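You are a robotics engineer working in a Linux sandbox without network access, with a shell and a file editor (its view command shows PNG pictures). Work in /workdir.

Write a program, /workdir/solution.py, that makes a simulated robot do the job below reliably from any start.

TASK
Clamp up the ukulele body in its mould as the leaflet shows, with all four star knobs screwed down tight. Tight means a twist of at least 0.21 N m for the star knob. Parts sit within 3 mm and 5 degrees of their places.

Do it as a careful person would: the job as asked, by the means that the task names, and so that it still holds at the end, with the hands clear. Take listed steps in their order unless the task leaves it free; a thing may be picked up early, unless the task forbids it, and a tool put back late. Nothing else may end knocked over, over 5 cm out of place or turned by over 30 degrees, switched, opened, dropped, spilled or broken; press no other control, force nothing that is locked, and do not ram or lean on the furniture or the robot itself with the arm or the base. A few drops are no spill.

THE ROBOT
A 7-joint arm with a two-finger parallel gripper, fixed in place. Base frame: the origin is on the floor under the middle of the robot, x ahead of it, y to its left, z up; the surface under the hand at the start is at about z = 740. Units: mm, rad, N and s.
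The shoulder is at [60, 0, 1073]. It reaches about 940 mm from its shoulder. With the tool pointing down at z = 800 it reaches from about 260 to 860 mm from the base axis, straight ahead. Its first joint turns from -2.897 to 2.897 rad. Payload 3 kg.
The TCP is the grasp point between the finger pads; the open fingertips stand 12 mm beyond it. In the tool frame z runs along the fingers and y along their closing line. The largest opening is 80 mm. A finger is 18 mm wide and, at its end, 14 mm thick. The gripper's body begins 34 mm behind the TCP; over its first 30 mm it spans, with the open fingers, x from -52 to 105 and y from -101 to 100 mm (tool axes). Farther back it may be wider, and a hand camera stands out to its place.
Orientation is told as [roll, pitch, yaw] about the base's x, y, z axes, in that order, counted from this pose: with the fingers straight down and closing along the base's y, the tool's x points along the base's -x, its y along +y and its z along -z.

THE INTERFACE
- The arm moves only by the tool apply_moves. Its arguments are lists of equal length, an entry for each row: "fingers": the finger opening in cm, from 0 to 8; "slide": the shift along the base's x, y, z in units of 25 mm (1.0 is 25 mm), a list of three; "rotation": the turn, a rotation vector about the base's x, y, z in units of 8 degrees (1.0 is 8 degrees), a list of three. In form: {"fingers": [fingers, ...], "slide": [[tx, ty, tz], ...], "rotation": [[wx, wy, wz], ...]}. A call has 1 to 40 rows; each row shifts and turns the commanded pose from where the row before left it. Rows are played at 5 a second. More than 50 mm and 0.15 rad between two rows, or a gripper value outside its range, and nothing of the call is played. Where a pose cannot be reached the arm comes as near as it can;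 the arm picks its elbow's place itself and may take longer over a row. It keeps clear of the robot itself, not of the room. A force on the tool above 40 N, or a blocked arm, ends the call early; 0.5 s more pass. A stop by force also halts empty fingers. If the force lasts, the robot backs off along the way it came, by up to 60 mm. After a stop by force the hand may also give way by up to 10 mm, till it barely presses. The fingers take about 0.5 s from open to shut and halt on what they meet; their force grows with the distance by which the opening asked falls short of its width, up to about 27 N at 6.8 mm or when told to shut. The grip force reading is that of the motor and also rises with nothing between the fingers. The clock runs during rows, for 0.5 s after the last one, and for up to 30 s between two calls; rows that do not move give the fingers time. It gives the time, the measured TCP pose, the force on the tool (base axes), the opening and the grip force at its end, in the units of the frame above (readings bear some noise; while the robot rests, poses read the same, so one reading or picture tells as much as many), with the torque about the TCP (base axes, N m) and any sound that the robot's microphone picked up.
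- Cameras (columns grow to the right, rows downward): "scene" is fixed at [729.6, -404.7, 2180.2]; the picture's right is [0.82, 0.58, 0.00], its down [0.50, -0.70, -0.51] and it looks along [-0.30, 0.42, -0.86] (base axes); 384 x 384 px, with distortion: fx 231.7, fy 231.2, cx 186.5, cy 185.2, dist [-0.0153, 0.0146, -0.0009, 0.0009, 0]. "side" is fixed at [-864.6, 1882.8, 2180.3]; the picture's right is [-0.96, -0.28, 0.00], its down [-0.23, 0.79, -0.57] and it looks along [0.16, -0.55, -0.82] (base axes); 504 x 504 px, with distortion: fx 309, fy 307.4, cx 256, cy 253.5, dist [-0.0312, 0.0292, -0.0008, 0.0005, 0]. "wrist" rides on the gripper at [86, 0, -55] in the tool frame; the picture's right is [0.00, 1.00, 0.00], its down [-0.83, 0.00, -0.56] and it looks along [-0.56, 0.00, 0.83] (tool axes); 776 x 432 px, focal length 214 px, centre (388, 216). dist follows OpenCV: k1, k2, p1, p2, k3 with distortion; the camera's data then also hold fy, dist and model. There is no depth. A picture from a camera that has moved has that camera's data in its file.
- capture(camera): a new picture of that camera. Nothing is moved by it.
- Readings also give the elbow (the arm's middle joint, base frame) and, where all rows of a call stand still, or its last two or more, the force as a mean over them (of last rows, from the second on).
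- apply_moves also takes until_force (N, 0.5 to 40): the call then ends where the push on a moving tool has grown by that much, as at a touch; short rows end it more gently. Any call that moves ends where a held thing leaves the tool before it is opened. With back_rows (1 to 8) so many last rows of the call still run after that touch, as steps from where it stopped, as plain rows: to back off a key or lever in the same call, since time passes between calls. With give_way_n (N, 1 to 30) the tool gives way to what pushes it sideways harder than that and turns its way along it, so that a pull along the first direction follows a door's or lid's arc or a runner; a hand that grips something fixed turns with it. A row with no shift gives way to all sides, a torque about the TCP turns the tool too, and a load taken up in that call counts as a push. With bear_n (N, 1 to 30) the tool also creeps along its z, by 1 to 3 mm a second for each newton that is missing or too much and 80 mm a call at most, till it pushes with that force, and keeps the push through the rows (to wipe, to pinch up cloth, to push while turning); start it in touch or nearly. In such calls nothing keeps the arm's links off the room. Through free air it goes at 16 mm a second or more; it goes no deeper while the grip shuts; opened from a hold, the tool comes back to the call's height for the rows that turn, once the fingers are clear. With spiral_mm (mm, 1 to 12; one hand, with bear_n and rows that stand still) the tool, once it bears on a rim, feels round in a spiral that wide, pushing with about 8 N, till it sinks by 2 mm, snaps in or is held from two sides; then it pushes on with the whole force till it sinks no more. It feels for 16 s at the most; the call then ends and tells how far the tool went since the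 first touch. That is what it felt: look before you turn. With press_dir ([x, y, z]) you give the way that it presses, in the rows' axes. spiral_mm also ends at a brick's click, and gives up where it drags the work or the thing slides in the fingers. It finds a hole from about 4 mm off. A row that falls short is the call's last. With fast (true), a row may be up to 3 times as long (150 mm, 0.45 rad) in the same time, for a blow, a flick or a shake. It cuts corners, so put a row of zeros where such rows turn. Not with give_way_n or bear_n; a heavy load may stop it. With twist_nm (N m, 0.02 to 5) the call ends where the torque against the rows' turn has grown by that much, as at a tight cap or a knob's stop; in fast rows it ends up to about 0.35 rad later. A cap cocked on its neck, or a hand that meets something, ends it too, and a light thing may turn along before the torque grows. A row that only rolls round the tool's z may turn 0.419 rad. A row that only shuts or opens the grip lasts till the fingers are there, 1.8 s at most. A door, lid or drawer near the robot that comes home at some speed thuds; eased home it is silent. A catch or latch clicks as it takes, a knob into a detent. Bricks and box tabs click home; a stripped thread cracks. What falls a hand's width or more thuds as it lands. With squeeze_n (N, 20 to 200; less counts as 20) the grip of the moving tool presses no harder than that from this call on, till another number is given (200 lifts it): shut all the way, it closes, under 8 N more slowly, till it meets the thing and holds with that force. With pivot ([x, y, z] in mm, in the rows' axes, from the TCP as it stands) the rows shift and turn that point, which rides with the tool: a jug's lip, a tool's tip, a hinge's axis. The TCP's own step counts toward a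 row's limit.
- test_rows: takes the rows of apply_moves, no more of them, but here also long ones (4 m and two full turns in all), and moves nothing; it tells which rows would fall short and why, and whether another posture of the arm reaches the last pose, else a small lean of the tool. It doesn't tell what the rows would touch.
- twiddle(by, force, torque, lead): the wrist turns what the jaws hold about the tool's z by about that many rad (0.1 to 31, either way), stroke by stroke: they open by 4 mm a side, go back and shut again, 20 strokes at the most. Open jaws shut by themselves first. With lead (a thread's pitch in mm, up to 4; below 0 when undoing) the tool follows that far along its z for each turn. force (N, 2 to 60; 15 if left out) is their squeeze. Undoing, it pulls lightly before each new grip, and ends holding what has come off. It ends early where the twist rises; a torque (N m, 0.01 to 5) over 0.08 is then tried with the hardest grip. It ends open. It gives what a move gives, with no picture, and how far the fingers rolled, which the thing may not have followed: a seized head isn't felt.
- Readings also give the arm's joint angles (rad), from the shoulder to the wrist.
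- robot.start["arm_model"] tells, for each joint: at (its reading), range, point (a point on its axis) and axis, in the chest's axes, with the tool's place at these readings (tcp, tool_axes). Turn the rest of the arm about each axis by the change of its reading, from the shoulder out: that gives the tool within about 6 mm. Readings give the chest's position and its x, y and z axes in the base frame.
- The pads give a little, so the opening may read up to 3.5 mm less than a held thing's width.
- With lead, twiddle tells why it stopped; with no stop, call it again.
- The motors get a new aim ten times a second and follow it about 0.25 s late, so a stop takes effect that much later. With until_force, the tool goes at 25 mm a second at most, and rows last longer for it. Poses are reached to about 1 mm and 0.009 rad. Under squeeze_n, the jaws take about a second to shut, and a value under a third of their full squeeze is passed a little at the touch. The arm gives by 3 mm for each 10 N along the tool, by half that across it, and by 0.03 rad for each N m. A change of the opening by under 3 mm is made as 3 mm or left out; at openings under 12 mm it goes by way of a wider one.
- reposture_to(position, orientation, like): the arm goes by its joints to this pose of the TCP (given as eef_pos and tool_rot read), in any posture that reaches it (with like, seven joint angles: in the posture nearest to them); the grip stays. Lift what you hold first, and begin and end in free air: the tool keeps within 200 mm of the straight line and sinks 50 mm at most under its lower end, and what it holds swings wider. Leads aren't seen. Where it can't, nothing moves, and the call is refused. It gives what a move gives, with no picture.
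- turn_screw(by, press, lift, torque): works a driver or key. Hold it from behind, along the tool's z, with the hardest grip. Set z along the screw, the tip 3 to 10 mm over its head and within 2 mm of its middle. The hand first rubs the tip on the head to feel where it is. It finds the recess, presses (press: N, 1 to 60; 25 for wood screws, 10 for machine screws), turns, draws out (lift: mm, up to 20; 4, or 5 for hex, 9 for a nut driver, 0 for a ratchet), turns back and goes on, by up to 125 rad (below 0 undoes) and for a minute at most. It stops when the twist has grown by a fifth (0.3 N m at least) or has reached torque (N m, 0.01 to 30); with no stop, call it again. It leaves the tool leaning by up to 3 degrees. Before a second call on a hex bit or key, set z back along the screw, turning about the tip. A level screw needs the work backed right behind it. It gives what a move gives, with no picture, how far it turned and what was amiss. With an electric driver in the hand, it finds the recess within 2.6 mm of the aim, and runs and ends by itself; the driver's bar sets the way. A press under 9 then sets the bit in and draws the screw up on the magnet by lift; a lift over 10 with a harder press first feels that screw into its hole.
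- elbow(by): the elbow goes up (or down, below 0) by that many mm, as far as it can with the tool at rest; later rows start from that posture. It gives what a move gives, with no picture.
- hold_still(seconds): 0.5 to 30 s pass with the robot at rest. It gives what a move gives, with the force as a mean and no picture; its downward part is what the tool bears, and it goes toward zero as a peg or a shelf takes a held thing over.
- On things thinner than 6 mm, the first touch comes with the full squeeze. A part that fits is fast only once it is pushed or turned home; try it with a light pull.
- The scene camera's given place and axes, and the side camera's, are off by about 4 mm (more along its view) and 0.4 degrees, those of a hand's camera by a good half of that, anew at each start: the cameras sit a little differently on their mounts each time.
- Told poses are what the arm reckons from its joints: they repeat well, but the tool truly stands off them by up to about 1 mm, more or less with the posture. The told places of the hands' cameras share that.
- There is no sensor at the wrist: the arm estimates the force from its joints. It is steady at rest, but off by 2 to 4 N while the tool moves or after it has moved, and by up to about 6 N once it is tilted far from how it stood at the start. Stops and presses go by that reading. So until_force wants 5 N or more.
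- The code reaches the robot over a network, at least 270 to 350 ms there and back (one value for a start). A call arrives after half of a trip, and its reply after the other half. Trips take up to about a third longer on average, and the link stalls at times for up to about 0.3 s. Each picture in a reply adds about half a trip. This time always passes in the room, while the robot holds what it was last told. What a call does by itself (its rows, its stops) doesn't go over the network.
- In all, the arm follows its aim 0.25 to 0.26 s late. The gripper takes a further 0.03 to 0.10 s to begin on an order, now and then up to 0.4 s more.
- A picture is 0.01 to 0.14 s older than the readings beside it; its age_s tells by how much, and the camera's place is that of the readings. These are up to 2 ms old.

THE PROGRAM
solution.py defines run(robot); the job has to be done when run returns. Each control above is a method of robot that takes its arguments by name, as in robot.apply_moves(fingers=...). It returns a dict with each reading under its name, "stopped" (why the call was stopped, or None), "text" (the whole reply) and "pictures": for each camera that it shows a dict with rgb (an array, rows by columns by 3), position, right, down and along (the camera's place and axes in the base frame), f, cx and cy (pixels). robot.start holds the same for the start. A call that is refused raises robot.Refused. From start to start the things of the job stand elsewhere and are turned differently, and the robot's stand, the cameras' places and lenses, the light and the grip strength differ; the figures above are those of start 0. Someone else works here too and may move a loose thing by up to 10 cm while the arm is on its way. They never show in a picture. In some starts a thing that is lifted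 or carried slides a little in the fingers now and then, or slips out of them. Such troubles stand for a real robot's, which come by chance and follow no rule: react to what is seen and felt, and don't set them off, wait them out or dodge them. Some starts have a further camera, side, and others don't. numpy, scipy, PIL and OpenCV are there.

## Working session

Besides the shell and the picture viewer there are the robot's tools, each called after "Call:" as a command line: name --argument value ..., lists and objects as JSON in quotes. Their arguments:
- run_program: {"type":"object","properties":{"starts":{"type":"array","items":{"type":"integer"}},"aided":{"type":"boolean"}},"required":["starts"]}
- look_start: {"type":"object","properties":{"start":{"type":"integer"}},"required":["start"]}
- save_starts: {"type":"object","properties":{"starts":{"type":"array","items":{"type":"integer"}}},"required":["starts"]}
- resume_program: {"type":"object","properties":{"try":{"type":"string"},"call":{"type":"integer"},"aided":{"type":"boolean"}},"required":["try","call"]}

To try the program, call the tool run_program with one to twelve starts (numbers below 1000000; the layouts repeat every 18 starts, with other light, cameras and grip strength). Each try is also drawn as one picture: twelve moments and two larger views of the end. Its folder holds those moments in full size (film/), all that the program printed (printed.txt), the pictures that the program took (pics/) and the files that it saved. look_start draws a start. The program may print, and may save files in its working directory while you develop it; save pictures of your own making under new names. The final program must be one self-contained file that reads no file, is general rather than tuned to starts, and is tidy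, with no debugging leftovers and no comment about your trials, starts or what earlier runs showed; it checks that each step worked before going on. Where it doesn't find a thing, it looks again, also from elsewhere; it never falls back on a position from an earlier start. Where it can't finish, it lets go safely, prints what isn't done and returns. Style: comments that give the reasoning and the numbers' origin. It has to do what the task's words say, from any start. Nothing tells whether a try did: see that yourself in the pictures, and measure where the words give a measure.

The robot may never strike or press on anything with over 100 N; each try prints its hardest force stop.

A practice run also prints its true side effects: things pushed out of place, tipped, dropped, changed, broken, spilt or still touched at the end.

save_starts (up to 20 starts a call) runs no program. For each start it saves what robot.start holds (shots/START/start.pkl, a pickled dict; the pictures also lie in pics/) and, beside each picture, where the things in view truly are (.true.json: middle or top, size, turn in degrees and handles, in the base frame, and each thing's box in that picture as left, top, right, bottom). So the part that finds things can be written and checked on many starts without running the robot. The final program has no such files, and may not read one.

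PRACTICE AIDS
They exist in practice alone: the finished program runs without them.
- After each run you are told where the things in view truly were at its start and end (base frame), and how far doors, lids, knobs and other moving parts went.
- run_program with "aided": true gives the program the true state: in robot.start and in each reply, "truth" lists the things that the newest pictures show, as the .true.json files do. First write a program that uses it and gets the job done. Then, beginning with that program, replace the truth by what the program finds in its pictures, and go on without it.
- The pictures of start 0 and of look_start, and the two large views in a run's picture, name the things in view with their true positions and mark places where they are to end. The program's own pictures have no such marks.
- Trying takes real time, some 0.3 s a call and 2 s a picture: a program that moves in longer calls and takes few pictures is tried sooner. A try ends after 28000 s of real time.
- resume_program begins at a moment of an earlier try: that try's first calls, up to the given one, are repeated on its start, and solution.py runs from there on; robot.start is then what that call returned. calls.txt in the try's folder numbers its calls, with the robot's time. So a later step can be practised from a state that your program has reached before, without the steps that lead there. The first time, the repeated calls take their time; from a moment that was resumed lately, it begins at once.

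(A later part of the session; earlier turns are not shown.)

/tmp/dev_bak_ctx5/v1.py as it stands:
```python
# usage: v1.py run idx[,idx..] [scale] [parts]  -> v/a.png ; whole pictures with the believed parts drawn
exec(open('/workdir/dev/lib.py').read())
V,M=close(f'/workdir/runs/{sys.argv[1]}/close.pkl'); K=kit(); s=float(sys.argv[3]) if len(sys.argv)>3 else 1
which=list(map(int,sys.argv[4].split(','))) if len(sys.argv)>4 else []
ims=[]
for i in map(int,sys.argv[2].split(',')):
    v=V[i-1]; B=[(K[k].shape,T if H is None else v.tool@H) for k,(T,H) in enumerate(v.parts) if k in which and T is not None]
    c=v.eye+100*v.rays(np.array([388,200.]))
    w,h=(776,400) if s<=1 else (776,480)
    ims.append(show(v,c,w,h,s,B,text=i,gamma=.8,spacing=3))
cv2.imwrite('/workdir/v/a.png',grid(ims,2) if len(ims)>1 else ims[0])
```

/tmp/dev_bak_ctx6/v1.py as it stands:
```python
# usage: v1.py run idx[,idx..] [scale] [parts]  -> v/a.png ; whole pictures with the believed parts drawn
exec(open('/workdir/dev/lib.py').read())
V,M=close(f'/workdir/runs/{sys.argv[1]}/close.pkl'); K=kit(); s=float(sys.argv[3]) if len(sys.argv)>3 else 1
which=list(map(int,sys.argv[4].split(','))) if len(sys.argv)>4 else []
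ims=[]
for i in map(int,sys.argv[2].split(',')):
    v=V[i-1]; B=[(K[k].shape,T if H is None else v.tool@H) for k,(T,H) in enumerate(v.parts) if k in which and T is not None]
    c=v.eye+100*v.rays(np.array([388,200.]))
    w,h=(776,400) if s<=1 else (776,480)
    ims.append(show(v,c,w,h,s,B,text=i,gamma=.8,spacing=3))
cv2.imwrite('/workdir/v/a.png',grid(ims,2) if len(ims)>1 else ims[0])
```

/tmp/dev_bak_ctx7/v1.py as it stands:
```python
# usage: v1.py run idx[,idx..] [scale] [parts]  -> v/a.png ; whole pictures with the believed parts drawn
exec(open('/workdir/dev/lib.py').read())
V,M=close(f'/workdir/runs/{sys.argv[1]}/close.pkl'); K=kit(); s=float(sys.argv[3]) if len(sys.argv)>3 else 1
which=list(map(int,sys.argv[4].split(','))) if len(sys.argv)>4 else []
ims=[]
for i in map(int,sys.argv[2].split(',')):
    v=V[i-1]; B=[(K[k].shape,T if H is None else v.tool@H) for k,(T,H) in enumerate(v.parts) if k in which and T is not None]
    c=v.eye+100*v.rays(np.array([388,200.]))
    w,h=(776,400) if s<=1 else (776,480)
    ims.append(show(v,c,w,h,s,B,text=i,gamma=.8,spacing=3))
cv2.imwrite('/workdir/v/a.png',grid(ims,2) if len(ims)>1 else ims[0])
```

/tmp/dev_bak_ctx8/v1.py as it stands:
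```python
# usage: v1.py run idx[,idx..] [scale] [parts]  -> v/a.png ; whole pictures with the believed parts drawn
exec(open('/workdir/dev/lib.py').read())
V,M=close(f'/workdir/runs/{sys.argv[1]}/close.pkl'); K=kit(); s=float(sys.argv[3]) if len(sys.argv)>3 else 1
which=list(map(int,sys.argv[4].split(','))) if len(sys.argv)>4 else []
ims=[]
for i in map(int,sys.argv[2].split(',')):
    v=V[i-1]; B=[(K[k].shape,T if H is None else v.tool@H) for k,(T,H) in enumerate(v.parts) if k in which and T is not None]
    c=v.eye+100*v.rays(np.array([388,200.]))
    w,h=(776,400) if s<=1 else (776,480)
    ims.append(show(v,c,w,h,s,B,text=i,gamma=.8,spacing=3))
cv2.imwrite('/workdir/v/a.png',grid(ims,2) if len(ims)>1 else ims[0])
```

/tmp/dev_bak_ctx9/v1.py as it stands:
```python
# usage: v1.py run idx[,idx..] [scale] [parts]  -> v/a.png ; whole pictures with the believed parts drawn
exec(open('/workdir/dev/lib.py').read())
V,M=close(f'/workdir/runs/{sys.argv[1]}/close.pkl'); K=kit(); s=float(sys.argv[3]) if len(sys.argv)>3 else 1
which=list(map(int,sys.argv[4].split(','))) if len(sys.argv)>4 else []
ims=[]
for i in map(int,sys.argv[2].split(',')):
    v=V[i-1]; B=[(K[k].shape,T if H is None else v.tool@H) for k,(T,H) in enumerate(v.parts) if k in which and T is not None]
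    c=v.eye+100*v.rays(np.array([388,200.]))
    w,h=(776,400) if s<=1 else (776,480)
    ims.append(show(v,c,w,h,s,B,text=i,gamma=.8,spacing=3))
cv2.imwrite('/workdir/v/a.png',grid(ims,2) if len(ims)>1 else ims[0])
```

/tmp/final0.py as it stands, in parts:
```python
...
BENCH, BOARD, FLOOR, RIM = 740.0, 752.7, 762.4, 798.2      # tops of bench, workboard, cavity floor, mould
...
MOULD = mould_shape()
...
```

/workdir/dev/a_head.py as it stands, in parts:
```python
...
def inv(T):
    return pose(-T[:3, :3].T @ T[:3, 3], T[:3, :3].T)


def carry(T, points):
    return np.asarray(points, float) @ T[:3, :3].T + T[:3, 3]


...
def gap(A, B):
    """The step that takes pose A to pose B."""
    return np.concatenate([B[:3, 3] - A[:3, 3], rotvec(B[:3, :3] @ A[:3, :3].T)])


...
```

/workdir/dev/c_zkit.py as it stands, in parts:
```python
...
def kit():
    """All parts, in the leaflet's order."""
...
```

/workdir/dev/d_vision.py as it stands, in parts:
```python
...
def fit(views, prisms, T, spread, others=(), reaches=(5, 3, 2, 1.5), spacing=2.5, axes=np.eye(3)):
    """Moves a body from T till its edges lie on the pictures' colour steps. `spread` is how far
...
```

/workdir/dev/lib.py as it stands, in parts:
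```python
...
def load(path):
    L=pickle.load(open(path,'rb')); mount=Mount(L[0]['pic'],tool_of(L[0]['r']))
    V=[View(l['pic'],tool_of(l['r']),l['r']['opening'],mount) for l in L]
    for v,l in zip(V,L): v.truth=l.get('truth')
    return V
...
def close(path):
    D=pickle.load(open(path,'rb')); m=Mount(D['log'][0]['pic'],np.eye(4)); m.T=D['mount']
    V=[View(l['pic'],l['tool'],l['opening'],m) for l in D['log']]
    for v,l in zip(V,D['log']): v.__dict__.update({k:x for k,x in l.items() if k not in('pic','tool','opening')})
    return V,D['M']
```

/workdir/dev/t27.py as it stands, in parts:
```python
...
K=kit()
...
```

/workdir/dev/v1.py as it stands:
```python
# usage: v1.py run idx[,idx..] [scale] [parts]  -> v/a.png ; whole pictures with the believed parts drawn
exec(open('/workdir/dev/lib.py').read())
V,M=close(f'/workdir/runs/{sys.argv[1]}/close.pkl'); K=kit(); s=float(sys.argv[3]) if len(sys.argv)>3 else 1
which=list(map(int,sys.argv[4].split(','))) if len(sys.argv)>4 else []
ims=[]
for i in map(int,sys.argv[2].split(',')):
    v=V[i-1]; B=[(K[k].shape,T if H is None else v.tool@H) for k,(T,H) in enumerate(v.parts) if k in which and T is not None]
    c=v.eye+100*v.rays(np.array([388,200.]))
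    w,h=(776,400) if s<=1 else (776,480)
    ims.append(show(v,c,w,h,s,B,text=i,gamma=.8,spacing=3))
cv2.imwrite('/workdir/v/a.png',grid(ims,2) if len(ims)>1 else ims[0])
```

View /workdir/v/a.png

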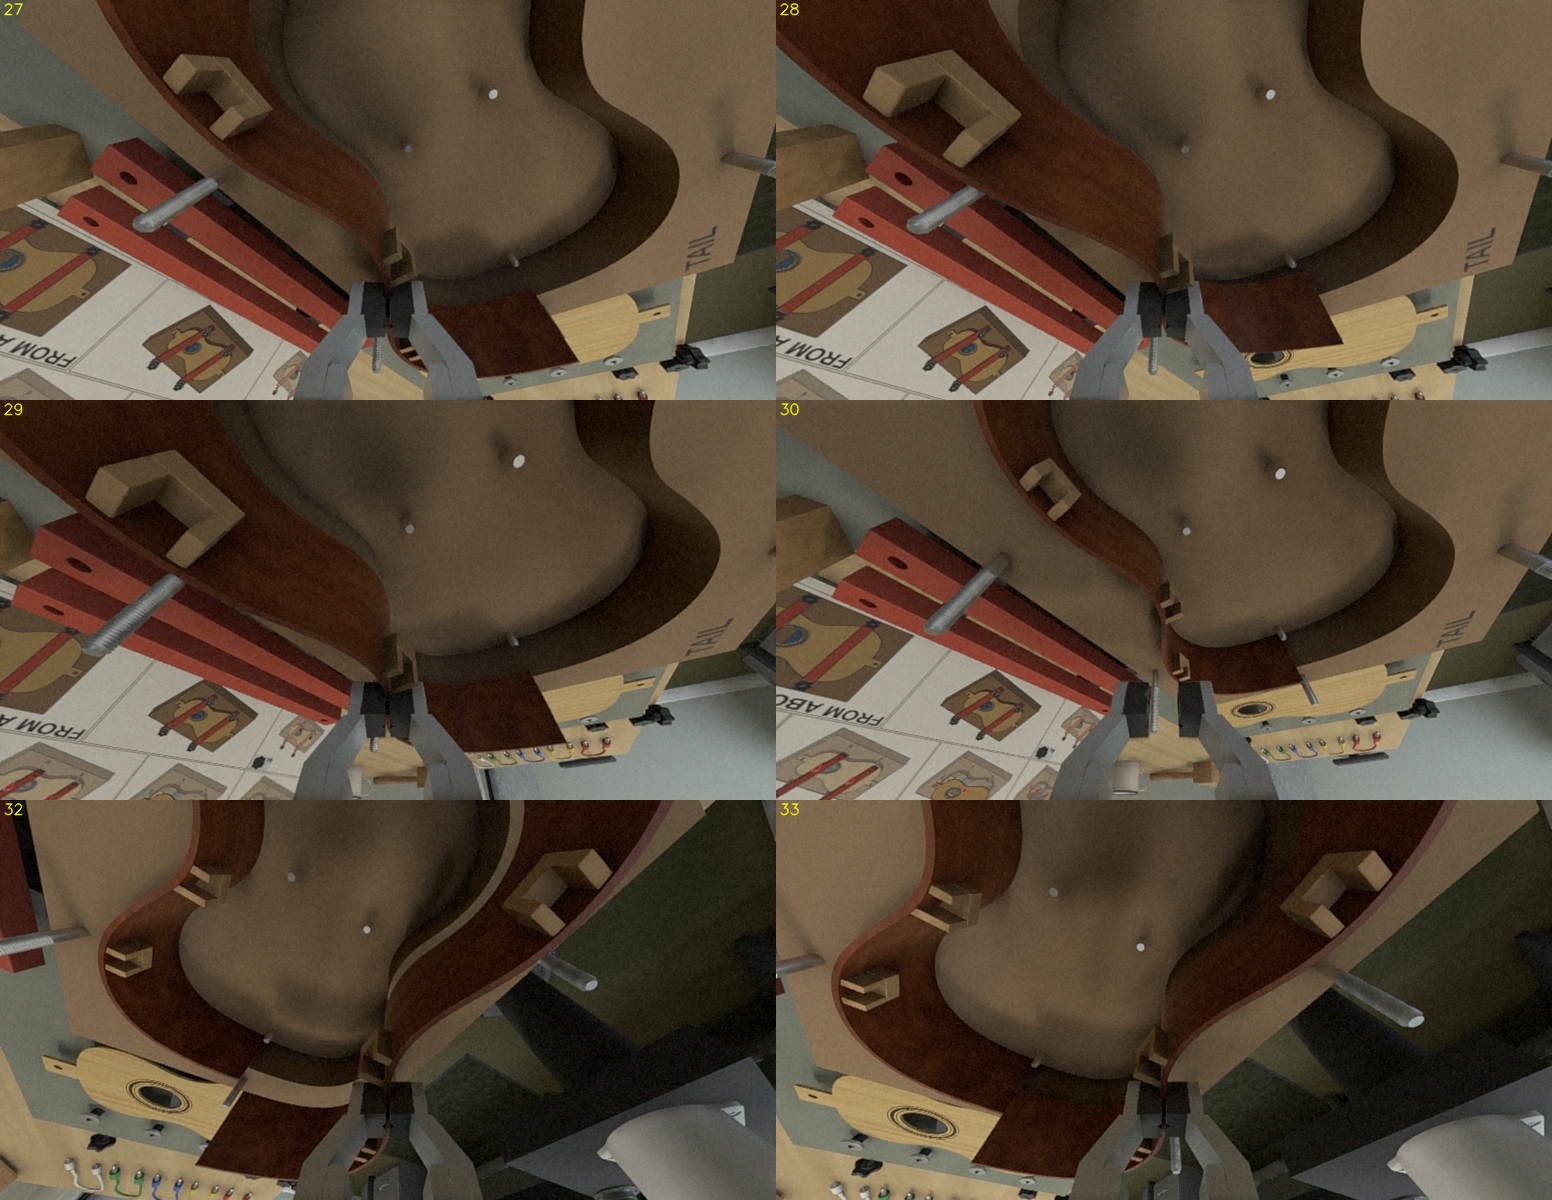

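```bash
cd /workdir && cat dev/mkstate.py dev/x12.py; cat dev/lib.py | head -70; for r in runs/036_* runs/042_* runs/03[0-5]_*; do [ -f $r/log.txt ] && echo -n "$(basename $r): " && awk '/plan bent side/{n++} / enter /{c++} /== bent side/{printf "%d ",c; c=0} /== neck block/{exit}' $r/log.txt && echo; done | paste - - - - 
```

```text
# usage: mkstate.py run picture# ndone [call] -> dev/xs.py
exec(open('/workdir/dev/lib.py').read())
import base64,zlib
run=sys.argv[1]; D=pickle.load(open(f'/workdir/runs/{run}/close.pkl','rb')); l=D['log'][int(sys.argv[2])-1]; n=int(sys.argv[3])
st=pickle.load(open(f"/workdir/shots/{int(run.split('start')[1].split('_')[0])%18}/start.pkl",'rb'))
st={k:v for k,v in st.items() if k in('arm_model','chest position','chest axes','pictures')}
p=dict(st['pictures']['wrist']); p['rgb']=np.full((8,8,3),100,np.uint8); st['pictures']={'wrist':p}
S=dict(start=st,mount=D['mount'],M=D['M'],leaflet=l['leaflet'],parts=l['parts'],done=[k<n for k in range(19)],call=l.get('call') or int(sys.argv[4]))
open('/workdir/dev/xs.py','w').write(f"\nSTATE={base64.b64encode(zlib.compress(pickle.dumps(S))).decode()!r}\n"); print('call',S['call'])


def main(w):
    w.parts_all=w.parts
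    w.persist(w.survey); w.persist(w.spot_leaflet); w.persist(w.take_stock)
    for p in w.parts[:5]: w.install(p)
    print('done')
import time
import glob,os,pickle,sys,json
_g=globals(); say=print; import numpy as np; DEG=np.array([1,1,1,57.3,57.3,57.3])
for _f in sorted(glob.glob('/workdir/dev/[a-w]_*.py')):
    exec(compile(open(_f).read(),_f,'exec'),_g)
np.set_printoptions(precision=2,suppress=True,linewidth=170)
def tool_of(r): return pose(r['eef_pos'],Rotation.from_euler('xyz',r['tool_rot']).as_matrix()@DOWN)
def load(path):
    L=pickle.load(open(path,'rb')); mount=Mount(L[0]['pic'],tool_of(L[0]['r']))
    V=[View(l['pic'],tool_of(l['r']),l['r']['opening'],mount) for l in L]
    for v,l in zip(V,L): v.truth=l.get('truth')
    return V
def grid(ims,n):
    ims=list(ims)
    while len(ims)%n: ims.append(ims[0]*0)
    return np.vstack([np.hstack(ims[k:k+n]) for k in range(0,len(ims),n)])
def show(v,C,w,h,s,bodies=(),gamma=.7,others=(),past_hand=True,spacing=2.0,pts=None,text=None):
    c=v.project(np.array(C,float))
    M=np.array([[1/s,0,c[0]-w/2/s],[0,1/s,c[1]-h/2/s]])
    im=cv2.warpAffine(np.ascontiguousarray(v.rgb[:,:,::-1]),M,(w,h),flags=cv2.INTER_CUBIC|cv2.WARP_INVERSE_MAP)
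    im=(255*(im/255.)**gamma).astype(np.uint8)
    def dot(p,col):
        q=(p-c)*s+[w/2,h/2]
        if np.all(np.abs(q)<1e4): cv2.circle(im,tuple(int(x) for x in np.round(q*16)),16,col,-1,cv2.LINE_AA,4)
    for k,(b,T) in enumerate(bodies):
        e=Edges(v,b,T,list(others)+[x for j,x in enumerate(bodies) if j!=k],spacing,past_hand)
        for p in e.pixels: dot(p,(0,255,0))
    if pts is not None:
        for p in v.project(pts): dot(p,(255,0,255))
    if text: cv2.putText(im,str(text),(3,14),0,.5,(0,255,255),1,cv2.LINE_AA)
    return im
def survey(i):
    f,M,T=pickle.load(open('/workdir/dev/surveys.pkl','rb'))[i]; V=load('/workdir/'+f); V[0].mount.T=T
    return V,M
def close(path):
    D=pickle.load(open(path,'rb')); m=Mount(D['log'][0]['pic'],np.eye(4)); m.T=D['mount']
    V=[View(l['pic'],l['tool'],l['opening'],m) for l in D['log']]
    for v,l in zip(V,D['log']): v.__dict__.update({k:x for k,x in l.items() if k not in('pic','tool','opening')})
    return V,D['M']
036_start58: 1 1 	036_start59: 2 1 	036_start60: 1 1 	036_start61: 1 1 
036_start62: 1 1 	036_start63: 1 1 	036_start66: 1 1 	036_start67: 1 1 
036_start68: 1 1 	036_start71: 1 1 	042_start103: 1 1 	042_start121: 3 
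042_start13: 1 1 	042_start31: 3 1 	042_start49: 2 1 	042_start85: 5 1 
030_start13: 	031_start13: 	032_start36: 1 1 	032_start39: 1 2 
032_start43: 1 1 	032_start48: 1 1 	034_start37: 1 1 	034_start38: 1 1 
034_start40: 1 1 	034_start41: 1 1 	034_start54: 1 1 	034_start57: 1 1 
035_start42: 1 1 	035_start44: 1 1 	035_start45: 1 1 	035_start46: 1 1 
035_start47: 1 1 	035_start49: 1 1 	035_start50: 1 1 	035_start51: 1 1 
035_start52: 1 1 	035_start53: 2 1 		
```

```bash
cd /workdir && grep -n "enter\|TROUBLE\|mould \[" runs/042_start121/log.txt | cut -c1-170 | sed -n 14,75p
```

```text
58:[39 c157 541s]   enter 2.5 None [ 0.4 -1.2  1.4] heights -8.84 2.85 [ 0.99 -0.36 33.83 -2.35 -1.4   0.14]
59:[39 c158 544s] TROUBLE the bent side doesn't go in 2.1 [-62.6   9.4 857.7] s allow a turn about the tool's z of: [4.538, -2.094] | chest position: [0.1, -0.1, 1073.0] 
67:[43 c178 570s]   mould [0.16 0.9  0.13] [-0.   -0.04 -0.03] 0.97
69:[44 c184 580s]   enter 0 None [-0.3  1.9  4.9] heights -5.82 1.19 [ 1.12  1.77 35.08  0.96 -2.16  1.3 ]
71:[45 c190 595s]   enter 1.0 None [-0.9  3.8  4.7] heights -5.29 0.83 [ 1.3   1.41 34.57  1.02 -1.36  0.6 ]
73:[46 c196 611s]   enter 1.5 None [0.2 3.  3.2] heights -5.39 0.31 [-0.18  0.95 33.19  1.36  0.09 -0.07]
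75:[47 c202 622s]   enter 1.0 None [-2.   7.2  4.5] heights -4.56 0.72 [ 0.39  0.55 33.59  1.15  0.4   0.3 ]
77:[48 c208 634s]   enter 2.0 None [0.9 4.6 3.7] heights -7.46 0.64 [ 0.15  0.4  32.17  1.88  0.29 -0.32]
79:[49 c214 648s]   enter 1.5 None [0.7 5.3 3.7] heights -6.52 1.79 [ 0.16  0.32 32.83  1.74  0.82 -0.18]
81:[50 c220 662s]   enter 2.5 None [-0.1  3.3  3.3] heights -8.35 1.25 [ 0.32 -0.15 31.74  2.1   0.68 -0.3 ]
82:[50 c221 664s] TROUBLE the bent side doesn't go in 2.1 [-63.1  10.8 858.1] ts allow a turn about the tool's z of: [4.712, -2.094] | chest position: [0.1, 0.0, 1073.0] 
90:[54 c241 706s]   mould [-0.3  -0.41  0.11] [0.   0.03 0.03] 0.97
92:[55 c247 717s]   enter 0 None [-0.5  2.4  6.1] heights -7.57 1.99 [ 0.26  1.47 33.11  2.29 -0.11  1.11]
94:[56 c253 735s]   enter 1.0 None [-0.7  2.3  5.6] heights -5.48 0.7 [ 0.49  1.15 33.94  1.26 -0.72  0.67]
96:[57 c259 747s]   enter 1.5 None [0.6 4.7 4.4] heights -4.28 0.31 [ 0.17  0.66 33.8   1.12  0.02  0.15]
98:[58 c265 760s]   enter 1.0 None [-0.1  5.   3.9] heights -7.45 1.49 [-0.21  0.59 32.21  1.88  0.84  0.18]
100:[59 c271 775s]   enter 2.0 None [0.4 3.9 3.1] heights -7.75 1.44 [ 0.72  0.43 31.91  1.89  1.   -0.17]
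102:[60 c277 789s]   enter 1.5 None [-1.1  4.   4.2] heights -5.83 1.1 [ 0.37  0.17 33.09  1.53  0.47 -0.06]
104:[61 c283 804s]   enter 2.5 None [-1.9  3.4  2.3] heights -6.59 0.53 [ 0.94  0.04 32.68  1.7   0.12 -0.22]
105:[61 c284 806s] TROUBLE the bent side doesn't go in 2.1 [-63.1   9.8 854.5] ts allow a turn about the tool's z of: [4.712, -2.094] | chest position: [0.1, 0.0, 1073.0]
113:[65 c304 831s]   mould [-0.15 -1.51  0.21] [-0.02 -0.   -0.06] 0.94
115:[66 c310 840s]   enter 0 None [-1.3  1.2  4.5] heights -8.49 1.43 [ 0.58  1.11 33.37  1.9  -1.48  1.17]
117:[67 c316 855s]   enter 1.0 None [-1.1  4.8  5. ] heights -7.08 0.36 [ 0.62  0.93 32.36  1.78  0.12  0.36]
119:[68 c322 868s]   enter 1.5 None [-0.7  2.4  3.7] heights -6.25 0.79 [ 0.15  0.48 32.85  1.61  0.3   0.15]
121:[69 c328 880s]   enter 1.0 None [-1.   2.5  3.6] heights -7.66 0.27 [ 0.38  0.47 31.9   1.84  0.28  0.14]
123:[70 c334 892s]   enter 2.0 None [-1.7  3.2  4.1] heights -7.27 0.93 [ 0.37  0.25 32.19  1.8   0.59  0.  ]
125:[71 c340 905s]   enter 1.5 None [-0.1  3.4  3.4] heights -6.62 1.22 [-0.03  0.01 32.69  1.72  0.55 -0.1 ]
127:[72 c346 918s]   enter 2.5 None [0.9 2.1 4.4] heights -7.25 0.88 [ 0.81 -0.33 32.25  1.82  0.48 -0.69]
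128:[72 c347 920s] TROUBLE the bent side doesn't go in 2.1 [-62.9   8.9 855.2] ts allow a turn about the tool's z of: [4.712, -2.094] | chest position: [0.1, 0.0, 1073.0]
142:[79 c378 977s]   mould [-0.33 -1.35  0.01] [-0.19 -0.16 -0.14] 0.81
145:[80 c384 986s]   enter 0 stopped in row 2:  [ 0.3 -0.1  1.4] heights -3.77 1.46 [ 0.44 -0.31 34.97  1.13 -0.44  0.2 ]
147:[81 c390 1001s]   enter 1.0 None [-1.3 -1.4  4.5] heights -5.89 1.1 [ 0.38 -0.18 33.24  1.64  0.21 -0.53]
149:[82 c396 1014s]   enter 1.5 None [-0.9 -2.   4.3] heights -7.89 1.53 [ 0.4   0.57 32.19  2.1   0.58 -0.13]
151:[83 c402 1027s]   enter 1.0 None [-0.5 -0.8  3.4] heights -8.93 1.69 [ 0.19  0.2  31.67  2.35  0.69  0.01]
153:[84 c408 1041s]   enter 2.0 None [-0.1 -1.6  2.7] heights -7.76 1.45 [ 1.17  0.02 32.43  2.15  0.27 -0.43]
155:[85 c414 1055s]   enter 1.5 None [-3.1 -0.8  3.6] heights -6.53 1.54 [ 0.33  0.01 33.04  1.84  0.37  0.26]
157:[86 c420 1070s]   enter 2.5 None [-1.7  0.6  4.3] heights -8.38 1.39 [ 0.89  0.02 32.11  2.3   0.25 -0.18]
158:[86 c421 1074s] TROUBLE the bent side doesn't go in 2.1 [-64.    9.7 854.7] 0] | joints allow a turn about the tool's z of: [3.84, -2.269] | chest position: [0.1, -0.
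166:[90 c441 1096s]   mould [-0.64 -1.34 -0.13] [-0.22 -0.26 -0.22] 0.8
168:[91 c447 1102s]   enter 0 None [-1.1 -0.3  2.2] heights -12.25 9.5 [ 1.1  -3.02 35.98 -4.54 -2.1   0.25]
170:[92 c453 1111s]   enter 1.0 None [-1.2  0.4  0.4] heights -15.55 11.8 [ 0.72 -2.06 36.52 -5.4  -3.5  -0.05]
172:[93 c459 1123s]   enter 1.5 None [-1.8  1.2  0.7] heights -15.75 11.73 [ 1.22 -2.54 36.56 -5.35 -3.73 -0.16]
174:[94 c465 1136s]   enter 1.0 None [0.3 0.5 1.9] heights -17.53 15.9 [ 1.07 -1.97 37.95 -6.68 -4.    0.11]
176:[95 c471 1150s]   enter 2.0 None [-1.7 -0.4  0.1] heights -16.58 13.03 [ 0.73 -2.46 36.72 -5.91 -3.61 -0.74]
177:[95 c472 1153s] TROUBLE the bent side has slid too far in the fingers 2.1 [-62.91   6.1  864.4 ] ] | joints allow a turn about the tool's z of: [4.538, -2.094] | ches
187:[99 c494 1174s]   mould [-0.4  -1.07 -0.12] [-0.28 -0.2  -0.17] 0.78
189:[100 c500 1183s]   enter 0 None [-0.2 -1.5  4.7] heights -9.47 2.78 [ 0.81  0.01 33.64  2.41 -1.61  0.02]
191:[101 c506 1195s]   enter 1.0 None [-5.   1.3  7. ] heights -3.32 1.97 [ 0.67 -0.24 36.01  0.86 -1.2  -0.21]
193:[102 c512 1209s]   enter 1.5 None [2.9 0.3 2.9] heights -7.8 2.17 [ 0.07  0.65 32.55  2.23  0.58  0.1 ]
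195:[103 c518 1221s]   enter 1.0 None [-3.2 -0.2  9.3] heights -3.04 1.51 [ 0.63 -0.24 35.39  0.94 -0.49 -0.02]
197:[104 c524 1232s]   enter 2.0 None [0.3 0.8 2.1] heights -8.28 1.7 [ 0.38  0.55 32.12  2.25  0.53 -0.1 ]
199:[105 c530 1245s]   enter 1.5 None [ 3.  -2.8  3.2] heights -9.52 2.13 [-0.08 -0.08 31.67  2.64  0.58 -0.11]
201:[106 c536 1260s]   enter 2.5 None [1.5 0.1 4.1] heights -9.02 2.13 [ 0.36  0.36 31.83  2.48  0.7  -0.14]
202:[106 c537 1262s] TROUBLE the bent side doesn't go in 2.1 [-64.1  11.7 859.1] nts allow a turn about the tool's z of: [3.84, -2.443] | chest position: [0.1, 0.0, 1073.
210:[110 c557 1286s]   mould [-0.36 -1.2   0.01] [-0.13 -0.14 -0.2 ] 0.79
213:[111 c563 1292s]   enter 0 stopped in row 2:  [-0.8 -0.8  2. ] heights -3.31 0.84 [ 0.28 -0.31 34.86  0.87 -0.4  -0.15]
215:[112 c569 1307s]   enter 1.0 None [ 0.8 -1.9  2.1] heights -6.12 1.7 [ 1.11 -0.18 34.71  1.36 -1.52 -0.24]
217:[113 c575 1320s]   enter 1.5 None [1.4 1.1 2.3] heights -8.18 1.46 [-0.13  0.12 32.12  2.2   0.43 -0.1 ]
219:[114 c581 1336s]   enter 1.0 None [ 0.9 -1.6  4. ] heights -7.47 1.19 [ 0.44 -0.17 32.35  1.97  0.41 -0.41]
221:[115 c587 1352s]   enter 2.0 None [1.5 1.  4.5] heights -8.11 1.4 [ 0.31  0.77 32.04  2.13  0.54 -0.18]
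223:[116 c593 1366s]   enter 1.5 None [-1.   1.1  1.8] heights -9.24 1.39 [ 0.24  0.32 31.38  2.36  0.66 -0.05]
225:[117 c599 1380s]   enter 2.5 None [0.4 0.1 2.3] heights -9.02 1.58 [ 0.44  0.04 31.6   2.37  0.62 -0.46]
```

```bash
cd /workdir && python3 -c "
import json
d=json.load(open('shots/13/pics/000_wrist.true.json'))
print(str(d)[:900])"; python3 dev/v1.py 042_start121 34,44,47,50,58,61 1 0,1
```

```text
{'time_s': 0.0, 'things': [{'name': 'bent side', 'centre': [627.0, -322.0, 778.0], 'size': [234.0, 84.0, 50.0], 'yaw': 180.0, 'tilt': 0, 'foot_top_z': [753.0, 803.0], 'box': [154, 186, 243, 282]}, {'name': 'bent side', 'centre': [627.0, -208.0, 778.0], 'size': [234.0, 84.0, 50.0], 'yaw': 180.0, 'tilt': 0, 'foot_top_z': [753.0, 803.0], 'box': [195, 186, 281, 282]}, {'name': 'neck block', 'centre': [785.0, -226.0, 778.0], 'size': [22.0, 44.0, 49.0], 'yaw': -68.0, 'tilt': 0, 'foot_top_z': [753.0, 802.0], 'box': [250, 276, 273, 296]}, {'name': 'tail block', 'centre': [850.0, -128.0, 778.0], 'size': [14.0, 36.0, 49.0], 'yaw': 120.0, 'tilt': 0, 'foot_top_z': [753.0, 802.0], 'box': [306, 288, 315, 311]}, {'name': 'waist spreader', 'centre': [894.0, -300.0, 749.0], 'size': [19.0, 96.0, 24.0], 'yaw': -99.0, 'tilt': 90, 'foot_top_z': [740.0, 759.0], 'box': [237, 294, 259, 305]}, {'name': 'medium b
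```

View /workdir/v/a.png

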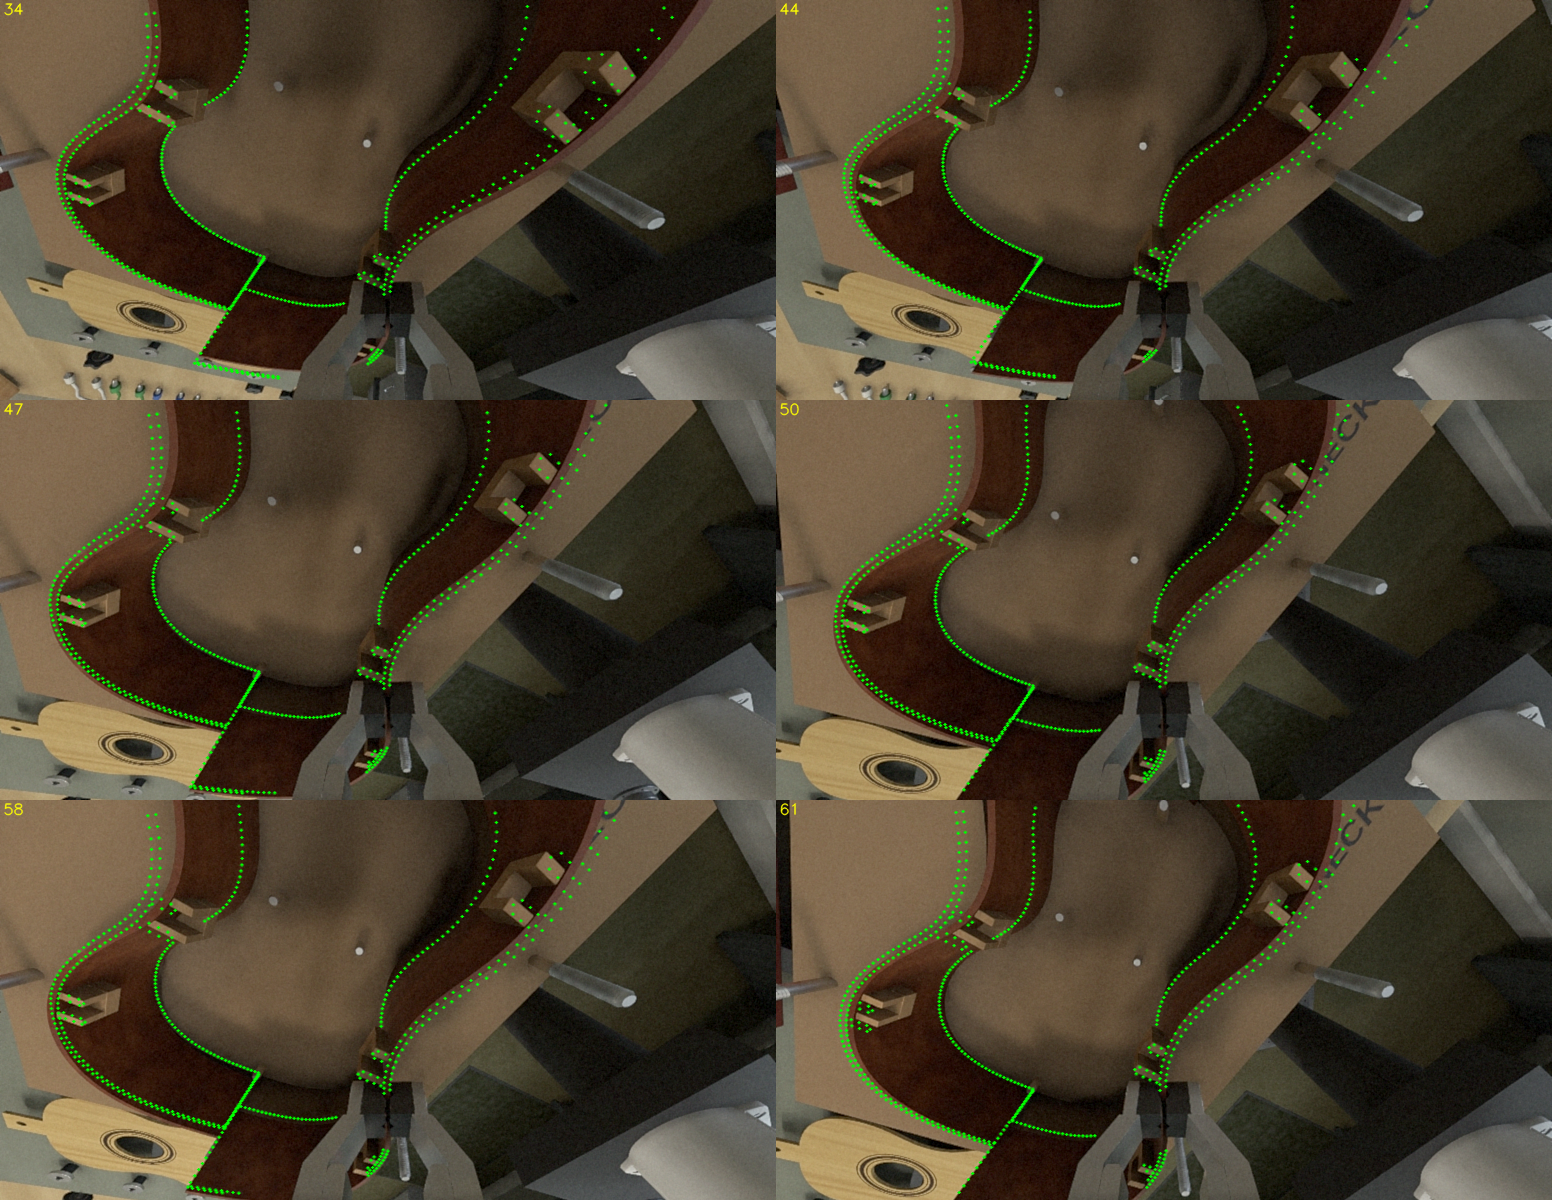

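```bash
cd /workdir && cat dev/t28.py; cat > dev/t61.py <<'P'
exec(open('/workdir/dev/lib.py').read())
run=sys.argv[1]
V,M=close(f'/workdir/runs/{run}/close.pkl'); K=kit()
for i in map(int,sys.argv[2].split(',')):
    v=V[i-1]
    Mm,sm=fit([v],MOULD,M,(2,2,1,.003,.003,.01),[(K[k].shape,T if H is None else v.tool@H) for k,(T,H) in enumerate(v.parts) if k<2 and T is not None],(3,2,1.5),3)
    others=[(MOULD,Mm)]+[(K[1].shape,v.tool@v.parts[1][1])] if v.parts[1][1] is not None else [(MOULD,Mm)]
    S=Mm@K[0].seat
    T,s=fit([v],K[0].shape,S,(3,3,.3,.004,.004,.05),others,(9,7,5,3,2,1.5),3)
    ends=carry(inv(Mm)@T,[(0.5,-116.7,25),(0.5,116.7,25)])
    o=''
    if v.parts[1][1] is not None and i<len(V) and V[i].parts[1][1] is not None:
        T2=inv(Mm)@v.tool@V[i].parts[1][1]; o=carry(T2,[(-0.5,-116.7,-25),(-0.5,116.7,-25)]).ravel()-[0,0,RIM,0,0,RIM]
    print(i,'mould',carry(Mm,RIM*Z)[:2]-M[:2,3],round(sm,2),'side1',(gap(S,T)*DEG)[[0,1,5]],round(s,2),'ends',ends[:,:2].ravel(),'2nd',o)
P
python3 dev/t61.py 042_start121 30,32,33,34,35,36,37,38,39,43,44,45,46,47,48,49,50,54,55,56,58,61,65
```

```text
# world of a run at a picture
exec(open('/workdir/dev/t27.py').read().split("if __name__")[0])
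def world(run,i=-1):
    V,M=close(f'/workdir/runs/{run}/close.pkl'); w=job(V[i],M); w.arm=type('A',(),{})(); w.V=V
    w.arm.chain=Chain(pickle.load(open(f'/workdir/shots/{int(run.split("start")[1])%18}/start.pkl','rb'))); return w
30 mould [-0.12 -0.21] 0.94 side1 [ 0.43  0.14 -0.08] 0.87 ends [   0.7  -116.59    1.04  116.81] 2nd 
32 mould [-0.15 -0.15] 0.97 side1 [ 0.32  0.08 -0.19] 0.86 ends [   0.39 -116.6     1.17  116.8 ] 2nd [  -1.31 -112.65   16.22   -5.72  120.69   19.15]
33 mould [-0.17 -0.1 ] 0.95 side1 [0.44 0.14 0.02] 0.89 ends [   1.06 -116.62    0.98  116.78] 2nd [   0.92 -119.43    0.23    0.62  113.92   -4.3 ]
34 mould [-0.12  0.04] 0.94 side1 [-0.59  0.71 -0.91] 0.89 ends [  -2.02 -115.96    1.67  117.41] 2nd [   0.85 -118.98    3.64    1.71  114.2    -6.51]
35 mould [0.06 0.34] 0.94 side1 [-1.06  0.62 -1.3 ] 0.86 ends [  -3.32 -116.04    2.    117.29] 2nd [   0.88 -119.      2.93    2.1   114.26   -5.16]
36 mould [0.15 0.46] 0.88 side1 [-1.68  0.8  -1.55] 0.8 ends [  -4.3  -115.87    1.99  117.45] 2nd [  -0.2  -118.97    4.51    2.18  114.19   -5.83]
37 mould [0.01 0.43] 0.81 side1 [-1.62  0.91 -1.69] 0.88 ends [  -4.53 -115.75    2.35  117.55] 2nd [   0.97 -119.07    3.64    1.99  114.1    -6.56]
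38 mould [-0.03  0.55] 0.85 side1 [-1.24  0.8  -1.44] 0.89 ends [  -3.69 -115.88    2.19  117.45] 2nd [   2.08 -118.87    4.12    0.85  114.32   -5.68]
39 mould [-0.5  -0.08] 0.67 side1 [-0.18  0.54 -0.5 ] 0.69 ends [  -0.59 -116.14    1.45  117.25] 2nd [   2.08 -118.06    2.85    1.83  115.15   -6.55]
43 mould [0.17 0.9 ] 0.97 side1 [-2.61 -0.05 -1.99] 0.86 ends [  -6.21 -116.67    1.88  116.59] 2nd [   0.01 -114.77   13.57   -5.45  118.54   17.55]
44 mould [-0.52  0.02] 0.86 side1 [-1.35 -0.26 -0.32] 0.64 ends [  -1.23 -117.      0.06  116.39] 2nd [   5.08 -113.61   -2.9     0.42  119.72    0.87]
45 mould [0.11 0.83] 0.91 side1 [-3.42  0.18 -1.4 ] 0.88 ends [  -5.78 -116.95   -0.09  116.34] 2nd [   3.21 -114.76   -3.38    0.7   118.59    0.65]
46 mould [-0.    0.56] 0.91 side1 [-1.9   2.08 -1.34] 0.55 ends [  -3.99 -114.97    1.48  118.34] 2nd [  -0.35 -114.78   -5.68    0.28  118.54    0.15]
47 mould [-0.07  0.  ] 0.93 side1 [-2.65  0.42 -0.7 ] 0.69 ends [  -3.38 -116.79   -0.52  116.54] 2nd [   1.16 -114.74   -4.65   -0.24  118.61    0.02]
48 mould [-0.08  0.09] 0.93 side1 [-1.18 -0.37  0.04] 0.46 ends [  -0.85 -117.49   -1.02  115.87] 2nd [  -0.37 -114.61   -7.57    0.96  118.66    0.15]
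49 mould [ 0.07 -0.01] 0.97 side1 [-2.04  1.29 -0.91] 0.45 ends [  -3.15 -115.8     0.57  117.54] 2nd [  -0.48 -114.68   -6.45    0.32  118.63    0.15]
50 mould [-0.17 -0.46] 0.96 side1 [-1.09  2.14 -0.06] 0.57 ends [  -0.65 -114.96   -0.41  118.41] 2nd [  -0.22 -114.51   -8.23    0.97  118.74    0.09]
54 mould [-0.3  -0.41] 0.96 side1 [-1.49  2.65 -0.41] 0.57 ends [  -1.75 -114.47   -0.09  118.89] 2nd [  -0.41 -113.62   18.54   -5.85  119.71   19.8 ]
55 mould [ 0.   -0.59] 0.95 side1 [-0.7  -0.97  1.46] 0.48 ends [   2.78 -117.42   -3.18  115.9 ] 2nd [   2.29 -113.95   -7.7    -2.35  119.22    1.56]
56 mould [-0.26 -0.69] 0.97 side1 [-1.52 -1.85  0.33] 0.65 ends [   0.12 -118.99   -1.2   114.37] 2nd [   2.21 -114.69   -4.73   -0.75  118.63    0.53]
58 mould [-0.18 -0.93] 0.91 side1 [-0.53  3.03 -0.93] 0.51 ends [  -1.96 -113.7     1.84  119.67] 2nd [  -0.33 -114.71   -7.53   -1.11  118.56    0.01]
61 mould [-0.17 -1.6 ] 0.92 side1 [-0.76 -0.55  0.08] 0.51 ends [   0.09 -117.28   -0.25  116.12] 2nd [   0.56 -114.69   -6.57    0.91  118.61    0.12]
65 mould [-0.15 -1.52] 0.93 side1 [-1.41 -0.72  0.45] 0.54 ends [  -0.03 -117.18   -1.87  116.2 ] 2nd [  -1.98 -112.62   17.89   -5.35  120.74   20.02]
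```

```bash
cd /workdir && cat dev/d_vision.py | sed -n 1,215p
```

```text
# ----------------------------------------------------------------------------
# Seeing: shapes are fitted to the edges in the hand camera's pictures
# ----------------------------------------------------------------------------
def lookup(image, pixels):
    """The image's values at any array of pixels; zero outside it."""
    listed = np.reshape(pixels, (-1, 2))
    # remap takes maps of limited size, so the points are folded into rows.
    folded = np.zeros((len(listed) // 1024 + 1, 1024, 2), np.float32)
    folded.reshape(-1, 2)[:len(listed)] = listed
    values = cv2.remap(np.ascontiguousarray(image), folded, None, cv2.INTER_LINEAR)
    return values.reshape((-1,) + image.shape[2:])[:len(listed)].reshape(np.shape(pixels)[:-1] + image.shape[2:])


class Mount:
    """The camera's pose on the tool. It starts as told and is then calibrated."""

    def __init__(self, picture, tool):
        axes = squared(np.c_[picture["right"], picture["down"], picture["along"]])
        self.T = inv(tool) @ pose(picture["position"], axes)


class View:
    """A picture of the hand's camera, placed by the tool's reading: the camera's own told place
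    is off by a further millimetre or two in the room's frame."""

    def __init__(self, picture, tool, opening, mount):
        self.rgb = np.asarray(picture["rgb"])
        image = self.rgb.astype(np.float32)
        # Brightness and grain differ between cameras: scale to one mean, smooth lightly.
        self.image = cv2.GaussianBlur(image * (110.0 / image.mean()), (0, 0), 0.6)
        self.f, self.centre = picture["f"], np.array([picture["cx"], picture["cy"]])
        self.tool, self.opening, self.mount = tool, opening, mount

    @property
    def camera(self):
        return self.tool @ self.mount.T

    @property
    def eye(self):
        return self.camera[:3, 3]

    def project(self, points):
        c = carry(inv(self.camera), points)
        return self.centre + self.f * c[..., :2] / np.maximum(c[..., 2:], 1.0)

    def rays(self, pixels):
        xy = (np.asarray(pixels, float) - self.centre) / self.f
        return unit(np.concatenate([xy, np.ones_like(xy[..., :1])], -1)) @ self.camera[:3, :3].T

    def inside(self, pixels, margin=4):
        size = np.array(self.rgb.shape[1::-1])
        return np.all((pixels > margin) & (pixels < size - 1 - margin), -1)

    def hand(self):
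        return [(hand_shadow(self.opening), self.tool @ HAND_SHADOW_FRAME)]

    def clear_of(self, bodies):
        """A mask of the pixels that show none of these bodies."""
        rows, columns = self.rgb.shape[:2]
        pixels = np.stack(np.meshgrid(np.arange(2, columns, 4), np.arange(2, rows, 4)), -1)
        hidden = hidden_by(bodies, self.eye + 1000 * self.rays(pixels.reshape(-1, 2)), self.eye)
        mask = (~hidden).reshape(pixels.shape[:2]).astype(np.uint8)
        return cv2.erode(cv2.resize(mask, (columns, rows), interpolation=cv2.INTER_NEAREST),
                         np.ones((7, 7)), borderValue=0)


class Edges:
    """The visible edge points of a body in a view, with their normals in the picture."""

    def __init__(self, view, prisms, T, others=(), spacing=3.0, in_frame=True):
        eye = carry(inv(T), view.eye)
        parts = [prism.edges(eye, spacing) for prism in prisms]
        rows = np.vstack(parts)
        owner = np.repeat(np.arange(len(parts)), [len(p) for p in parts])
        if in_frame:      # else the picture's border and the hand are left to the caller
            keep = view.inside(view.project(carry(T, rows[:, :3])))
            rows, owner = rows[keep], owner[keep]
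        # Sight is tested from just outside the edge, so that its own faces don't hide it.
        probe = rows[:, :3] + 0.15 * rows[:, 6:9] + 0.5 * unit(eye - rows[:, :3])
        bodies = [(prisms, T)] + list(others) + (view.hand() if in_frame else [])
        keep = ~hidden_by(bodies, carry(T, probe), view.eye)
        rows, owner = rows[keep], owner[keep]
        points = carry(T, rows[:, :3])
        pixels = view.project(points)
        along = view.project(points + rows[:, 3:6] @ T[:3, :3].T) - pixels
        # An edge seen end on has no direction in the picture.
        keep = np.linalg.norm(along, axis=1) > 0.25 * view.f / np.linalg.norm(points - view.eye, axis=1)
        self.view, self.owner, self.rows = view, owner[keep], rows[keep]
        self.local, self.contour = rows[keep, :3], rows[keep, 9] > 0
        self.pixels, self.along = pixels[keep], unit(along[keep])
        normal = self.along[:, ::-1] * [1, -1]
        out = view.project(points[keep] + 0.3 * rows[keep, 6:9] @ T[:3, :3].T) - self.pixels
        self.normal = normal * np.where(np.sum(normal * out, 1) < 0, -1, 1)[:, None]

    def search(self, reach):
        """Finds the colour step nearest to each point, within `reach` pixels of it."""
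        s = np.arange(-reach - 1, reach + 1.01, 0.5)
        line = self.pixels[:, None] + s[:, None] * self.normal[:, None]
        profile = sum(lookup(self.view.image, line + k * self.along[:, None]) for k in (-1.5, 0, 1.5)) / 3
        step = np.linalg.norm(profile[:, 2:] - profile[:, :-2], axis=2)
        left, mid, right = step[:, :-2], step[:, 1:-1], step[:, 2:]
        s = s[2:-2]
        # Beyond some 25 grey levels a stronger step is no likelier to be the right one.
        score = np.tanh(mid / 25) * np.exp(-0.5 * (s / (0.7 * reach)) ** 2) * (mid >= left) * (mid > right)
        k = score.argmax(1)
        i = np.arange(len(k))
        bend = np.minimum(left[i, k] - 2 * mid[i, k] + right[i, k], -1e-6)
        self.offset = s[k] + np.clip(0.25 * (left[i, k] - right[i, k]) / bend, -0.5, 0.5)
        self.strength = np.clip((mid[i, k] - 3) / 12, 0, 1) * (score[i, k] > 0)
        self.found = self.pixels + self.offset[:, None] * self.normal
        return self

    def misfit(self, T):
        """Pixels from each point, with the body at T, to its step; and how that changes
        per mm that the point moves in the room."""
        camera = self.view.camera
        points = carry(T, self.local)
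        c = carry(inv(camera), points)
        xy = c[:, :2] / c[:, 2:]
        error = np.sum((self.found - self.view.centre - self.view.f * xy) * self.normal, 1)
        slope = np.c_[self.normal, -np.sum(self.normal * xy, 1)] * self.view.f / c[:, 2:]
        return error, slope @ camera[:3, :3].T, points

    def weights(self, error, reach):
        return self.strength * np.clip(1 - (error / (0.6 + 0.8 * reach)) ** 2, 0, 1) ** 2

    def agreeing(self):
        return (np.abs(self.offset) < 1.0) & (self.strength > 0.15)


def fit(views, prisms, T, spread, others=(), reaches=(5, 3, 2, 1.5), spacing=2.5, axes=np.eye(3)):
    """Moves a body from T till its edges lie on the pictures' colour steps. `spread` is how far
    it may stray: three shifts along the columns of `axes` and three turns about its middle.
    Returns the pose and the share of its visible edges that the pictures bear out."""
    middle = pose(prisms[0].middle)
    first, basis = T @ middle, np.kron(np.eye(2), axes)
    stiffness = basis @ np.diag(1 / np.maximum(spread, 1e-5) ** 2) @ basis.T
    for reach in reaches:
        seen = [Edges(view, prisms, T, others, spacing).search(reach) for view in views]
        for _ in range(2):
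            centred = T @ middle
            H, g = stiffness.copy(), stiffness @ gap(centred, first)
            for edges in seen:
                error, slope, points = edges.misfit(T)
                J = np.c_[slope, np.cross(points - centred[:3, 3], slope)]
                weight = edges.weights(error, reach)
                H += J.T @ (J * weight[:, None])
                g += J.T @ (weight * error)
            T = nudged(centred, np.linalg.solve(H, g)) @ inv(middle)
    return T, borne_out(views, prisms, T, others, spacing)


def borne_out(views, prisms, T, others=(), spacing=2.5):
    agreeing, total = 0, 5      # a handful of points proves nothing
    for view in views:
        edges = Edges(view, prisms, T, others, spacing).search(2)
        weight = np.where(edges.contour, 1.0, 0.5)
        agreeing, total = agreeing + weight @ edges.agreeing(), total + weight.sum()
    return agreeing / total


def calibrate(views, prisms, T, reaches=(20, 14, 14, 10, 10, 7, 7, 5, 5, 3, 3, 2, 1.5, 1.5)):
    """Fits the camera's mount together with the place of a level body of known height. The views
    must be turned against each other, or a shift of the one can't be told from one of the other."""
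    mount, T = views[0].mount, flat(T[0, 3], T[1, 3], 0, yaw_of(T))
    damping = 1 / np.r_[30, 30, 1e-5, 1e-5, 1e-5, 0.1, [5] * 3, [0.01] * 3] ** 2
    for reach in reaches:
        H, g = np.diag(damping), 0
        for view in views:
            edges = Edges(view, prisms, T, spacing=4.0).search(reach)
            error, slope, points = edges.misfit(T)
            R = view.camera[:3, :3]
            J = np.c_[slope, np.cross(points - T[:3, 3], slope), -slope @ R, -np.cross(points - view.eye, slope) @ R]
            weight = edges.weights(error, reach)
            H += J.T @ (J * weight[:, None])
            g += J.T @ (weight * error)
        step = np.linalg.solve(H, g)
        T, mount.T = nudged(T, step[:6]), mount.T @ pose(step[6:9], rot(step[9:]))
    return T


class Grain:
    """How clearly and in which direction edges run in a view, with the angle doubled so that dark
    to light counts like light to dark. Known bodies are rubbed out: the `standing` ones as a whole,
    and only the edges of the `floor`, on which other things may lie."""

    def __init__(self, view, standing=(), floor=()):
        gx, gy = (cv2.Sobel(view.image, -1, *d) / 4 for d in ((1, 0), (0, 1)))
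        field = np.dstack([np.sum(gx * gx - gy * gy, 2), np.sum(2 * gx * gy, 2)])
        field /= np.linalg.norm(field, axis=2, keepdims=True) + 14 ** 2      # half strength at 14 grey levels
        unexplained = view.clear_of(view.hand() + list(standing))
        for k, (prisms, T) in enumerate(floor):
            for pixel in Edges(view, prisms, T, floor[:k] + floor[k + 1:], 1.5).pixels:
                cv2.circle(unexplained, tuple(np.round(pixel).astype(int).tolist()), 2, 0, -1)
        self.view, self.shown = view, unexplained.astype(np.float32)
        self.field, self.blurs = field * unexplained[..., None], {}

    def blurred(self, sigma):
        sigma = 1.4 ** round(np.log(max(sigma, 0.7)) / np.log(1.4))
        if sigma not in self.blurs:
            field = cv2.GaussianBlur(self.field, (0, 0), sigma) * float(np.hypot(1, sigma / 1.5))
            field /= np.maximum(np.linalg.norm(field, axis=2, keepdims=True), 1)
            self.blurs[sigma] = np.dstack([field, self.shown])
        return self.blurs[sigma]

    def corners(self, points, size):
        """How much the edges within `size` mm of each point run in more than one direction, as those of a
        thing do and those of wood grain or a shadow's border don't; and how much of that patch is in sight."""
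        sigma = size * self.view.f / np.median(np.linalg.norm(points - self.view.eye, axis=1))
        strength, field, shown = (lookup(cv2.GaussianBlur(image, (0, 0), sigma), self.view.project(points))
                                  for image in (np.linalg.norm(self.field, axis=2), self.field, self.shown))
        return strength - np.linalg.norm(field, axis=1), shown

    def match(self, prisms, T, shifts, cell):
        """For a body at T and each small shift of it: how well its edges follow the grain, summed,
```

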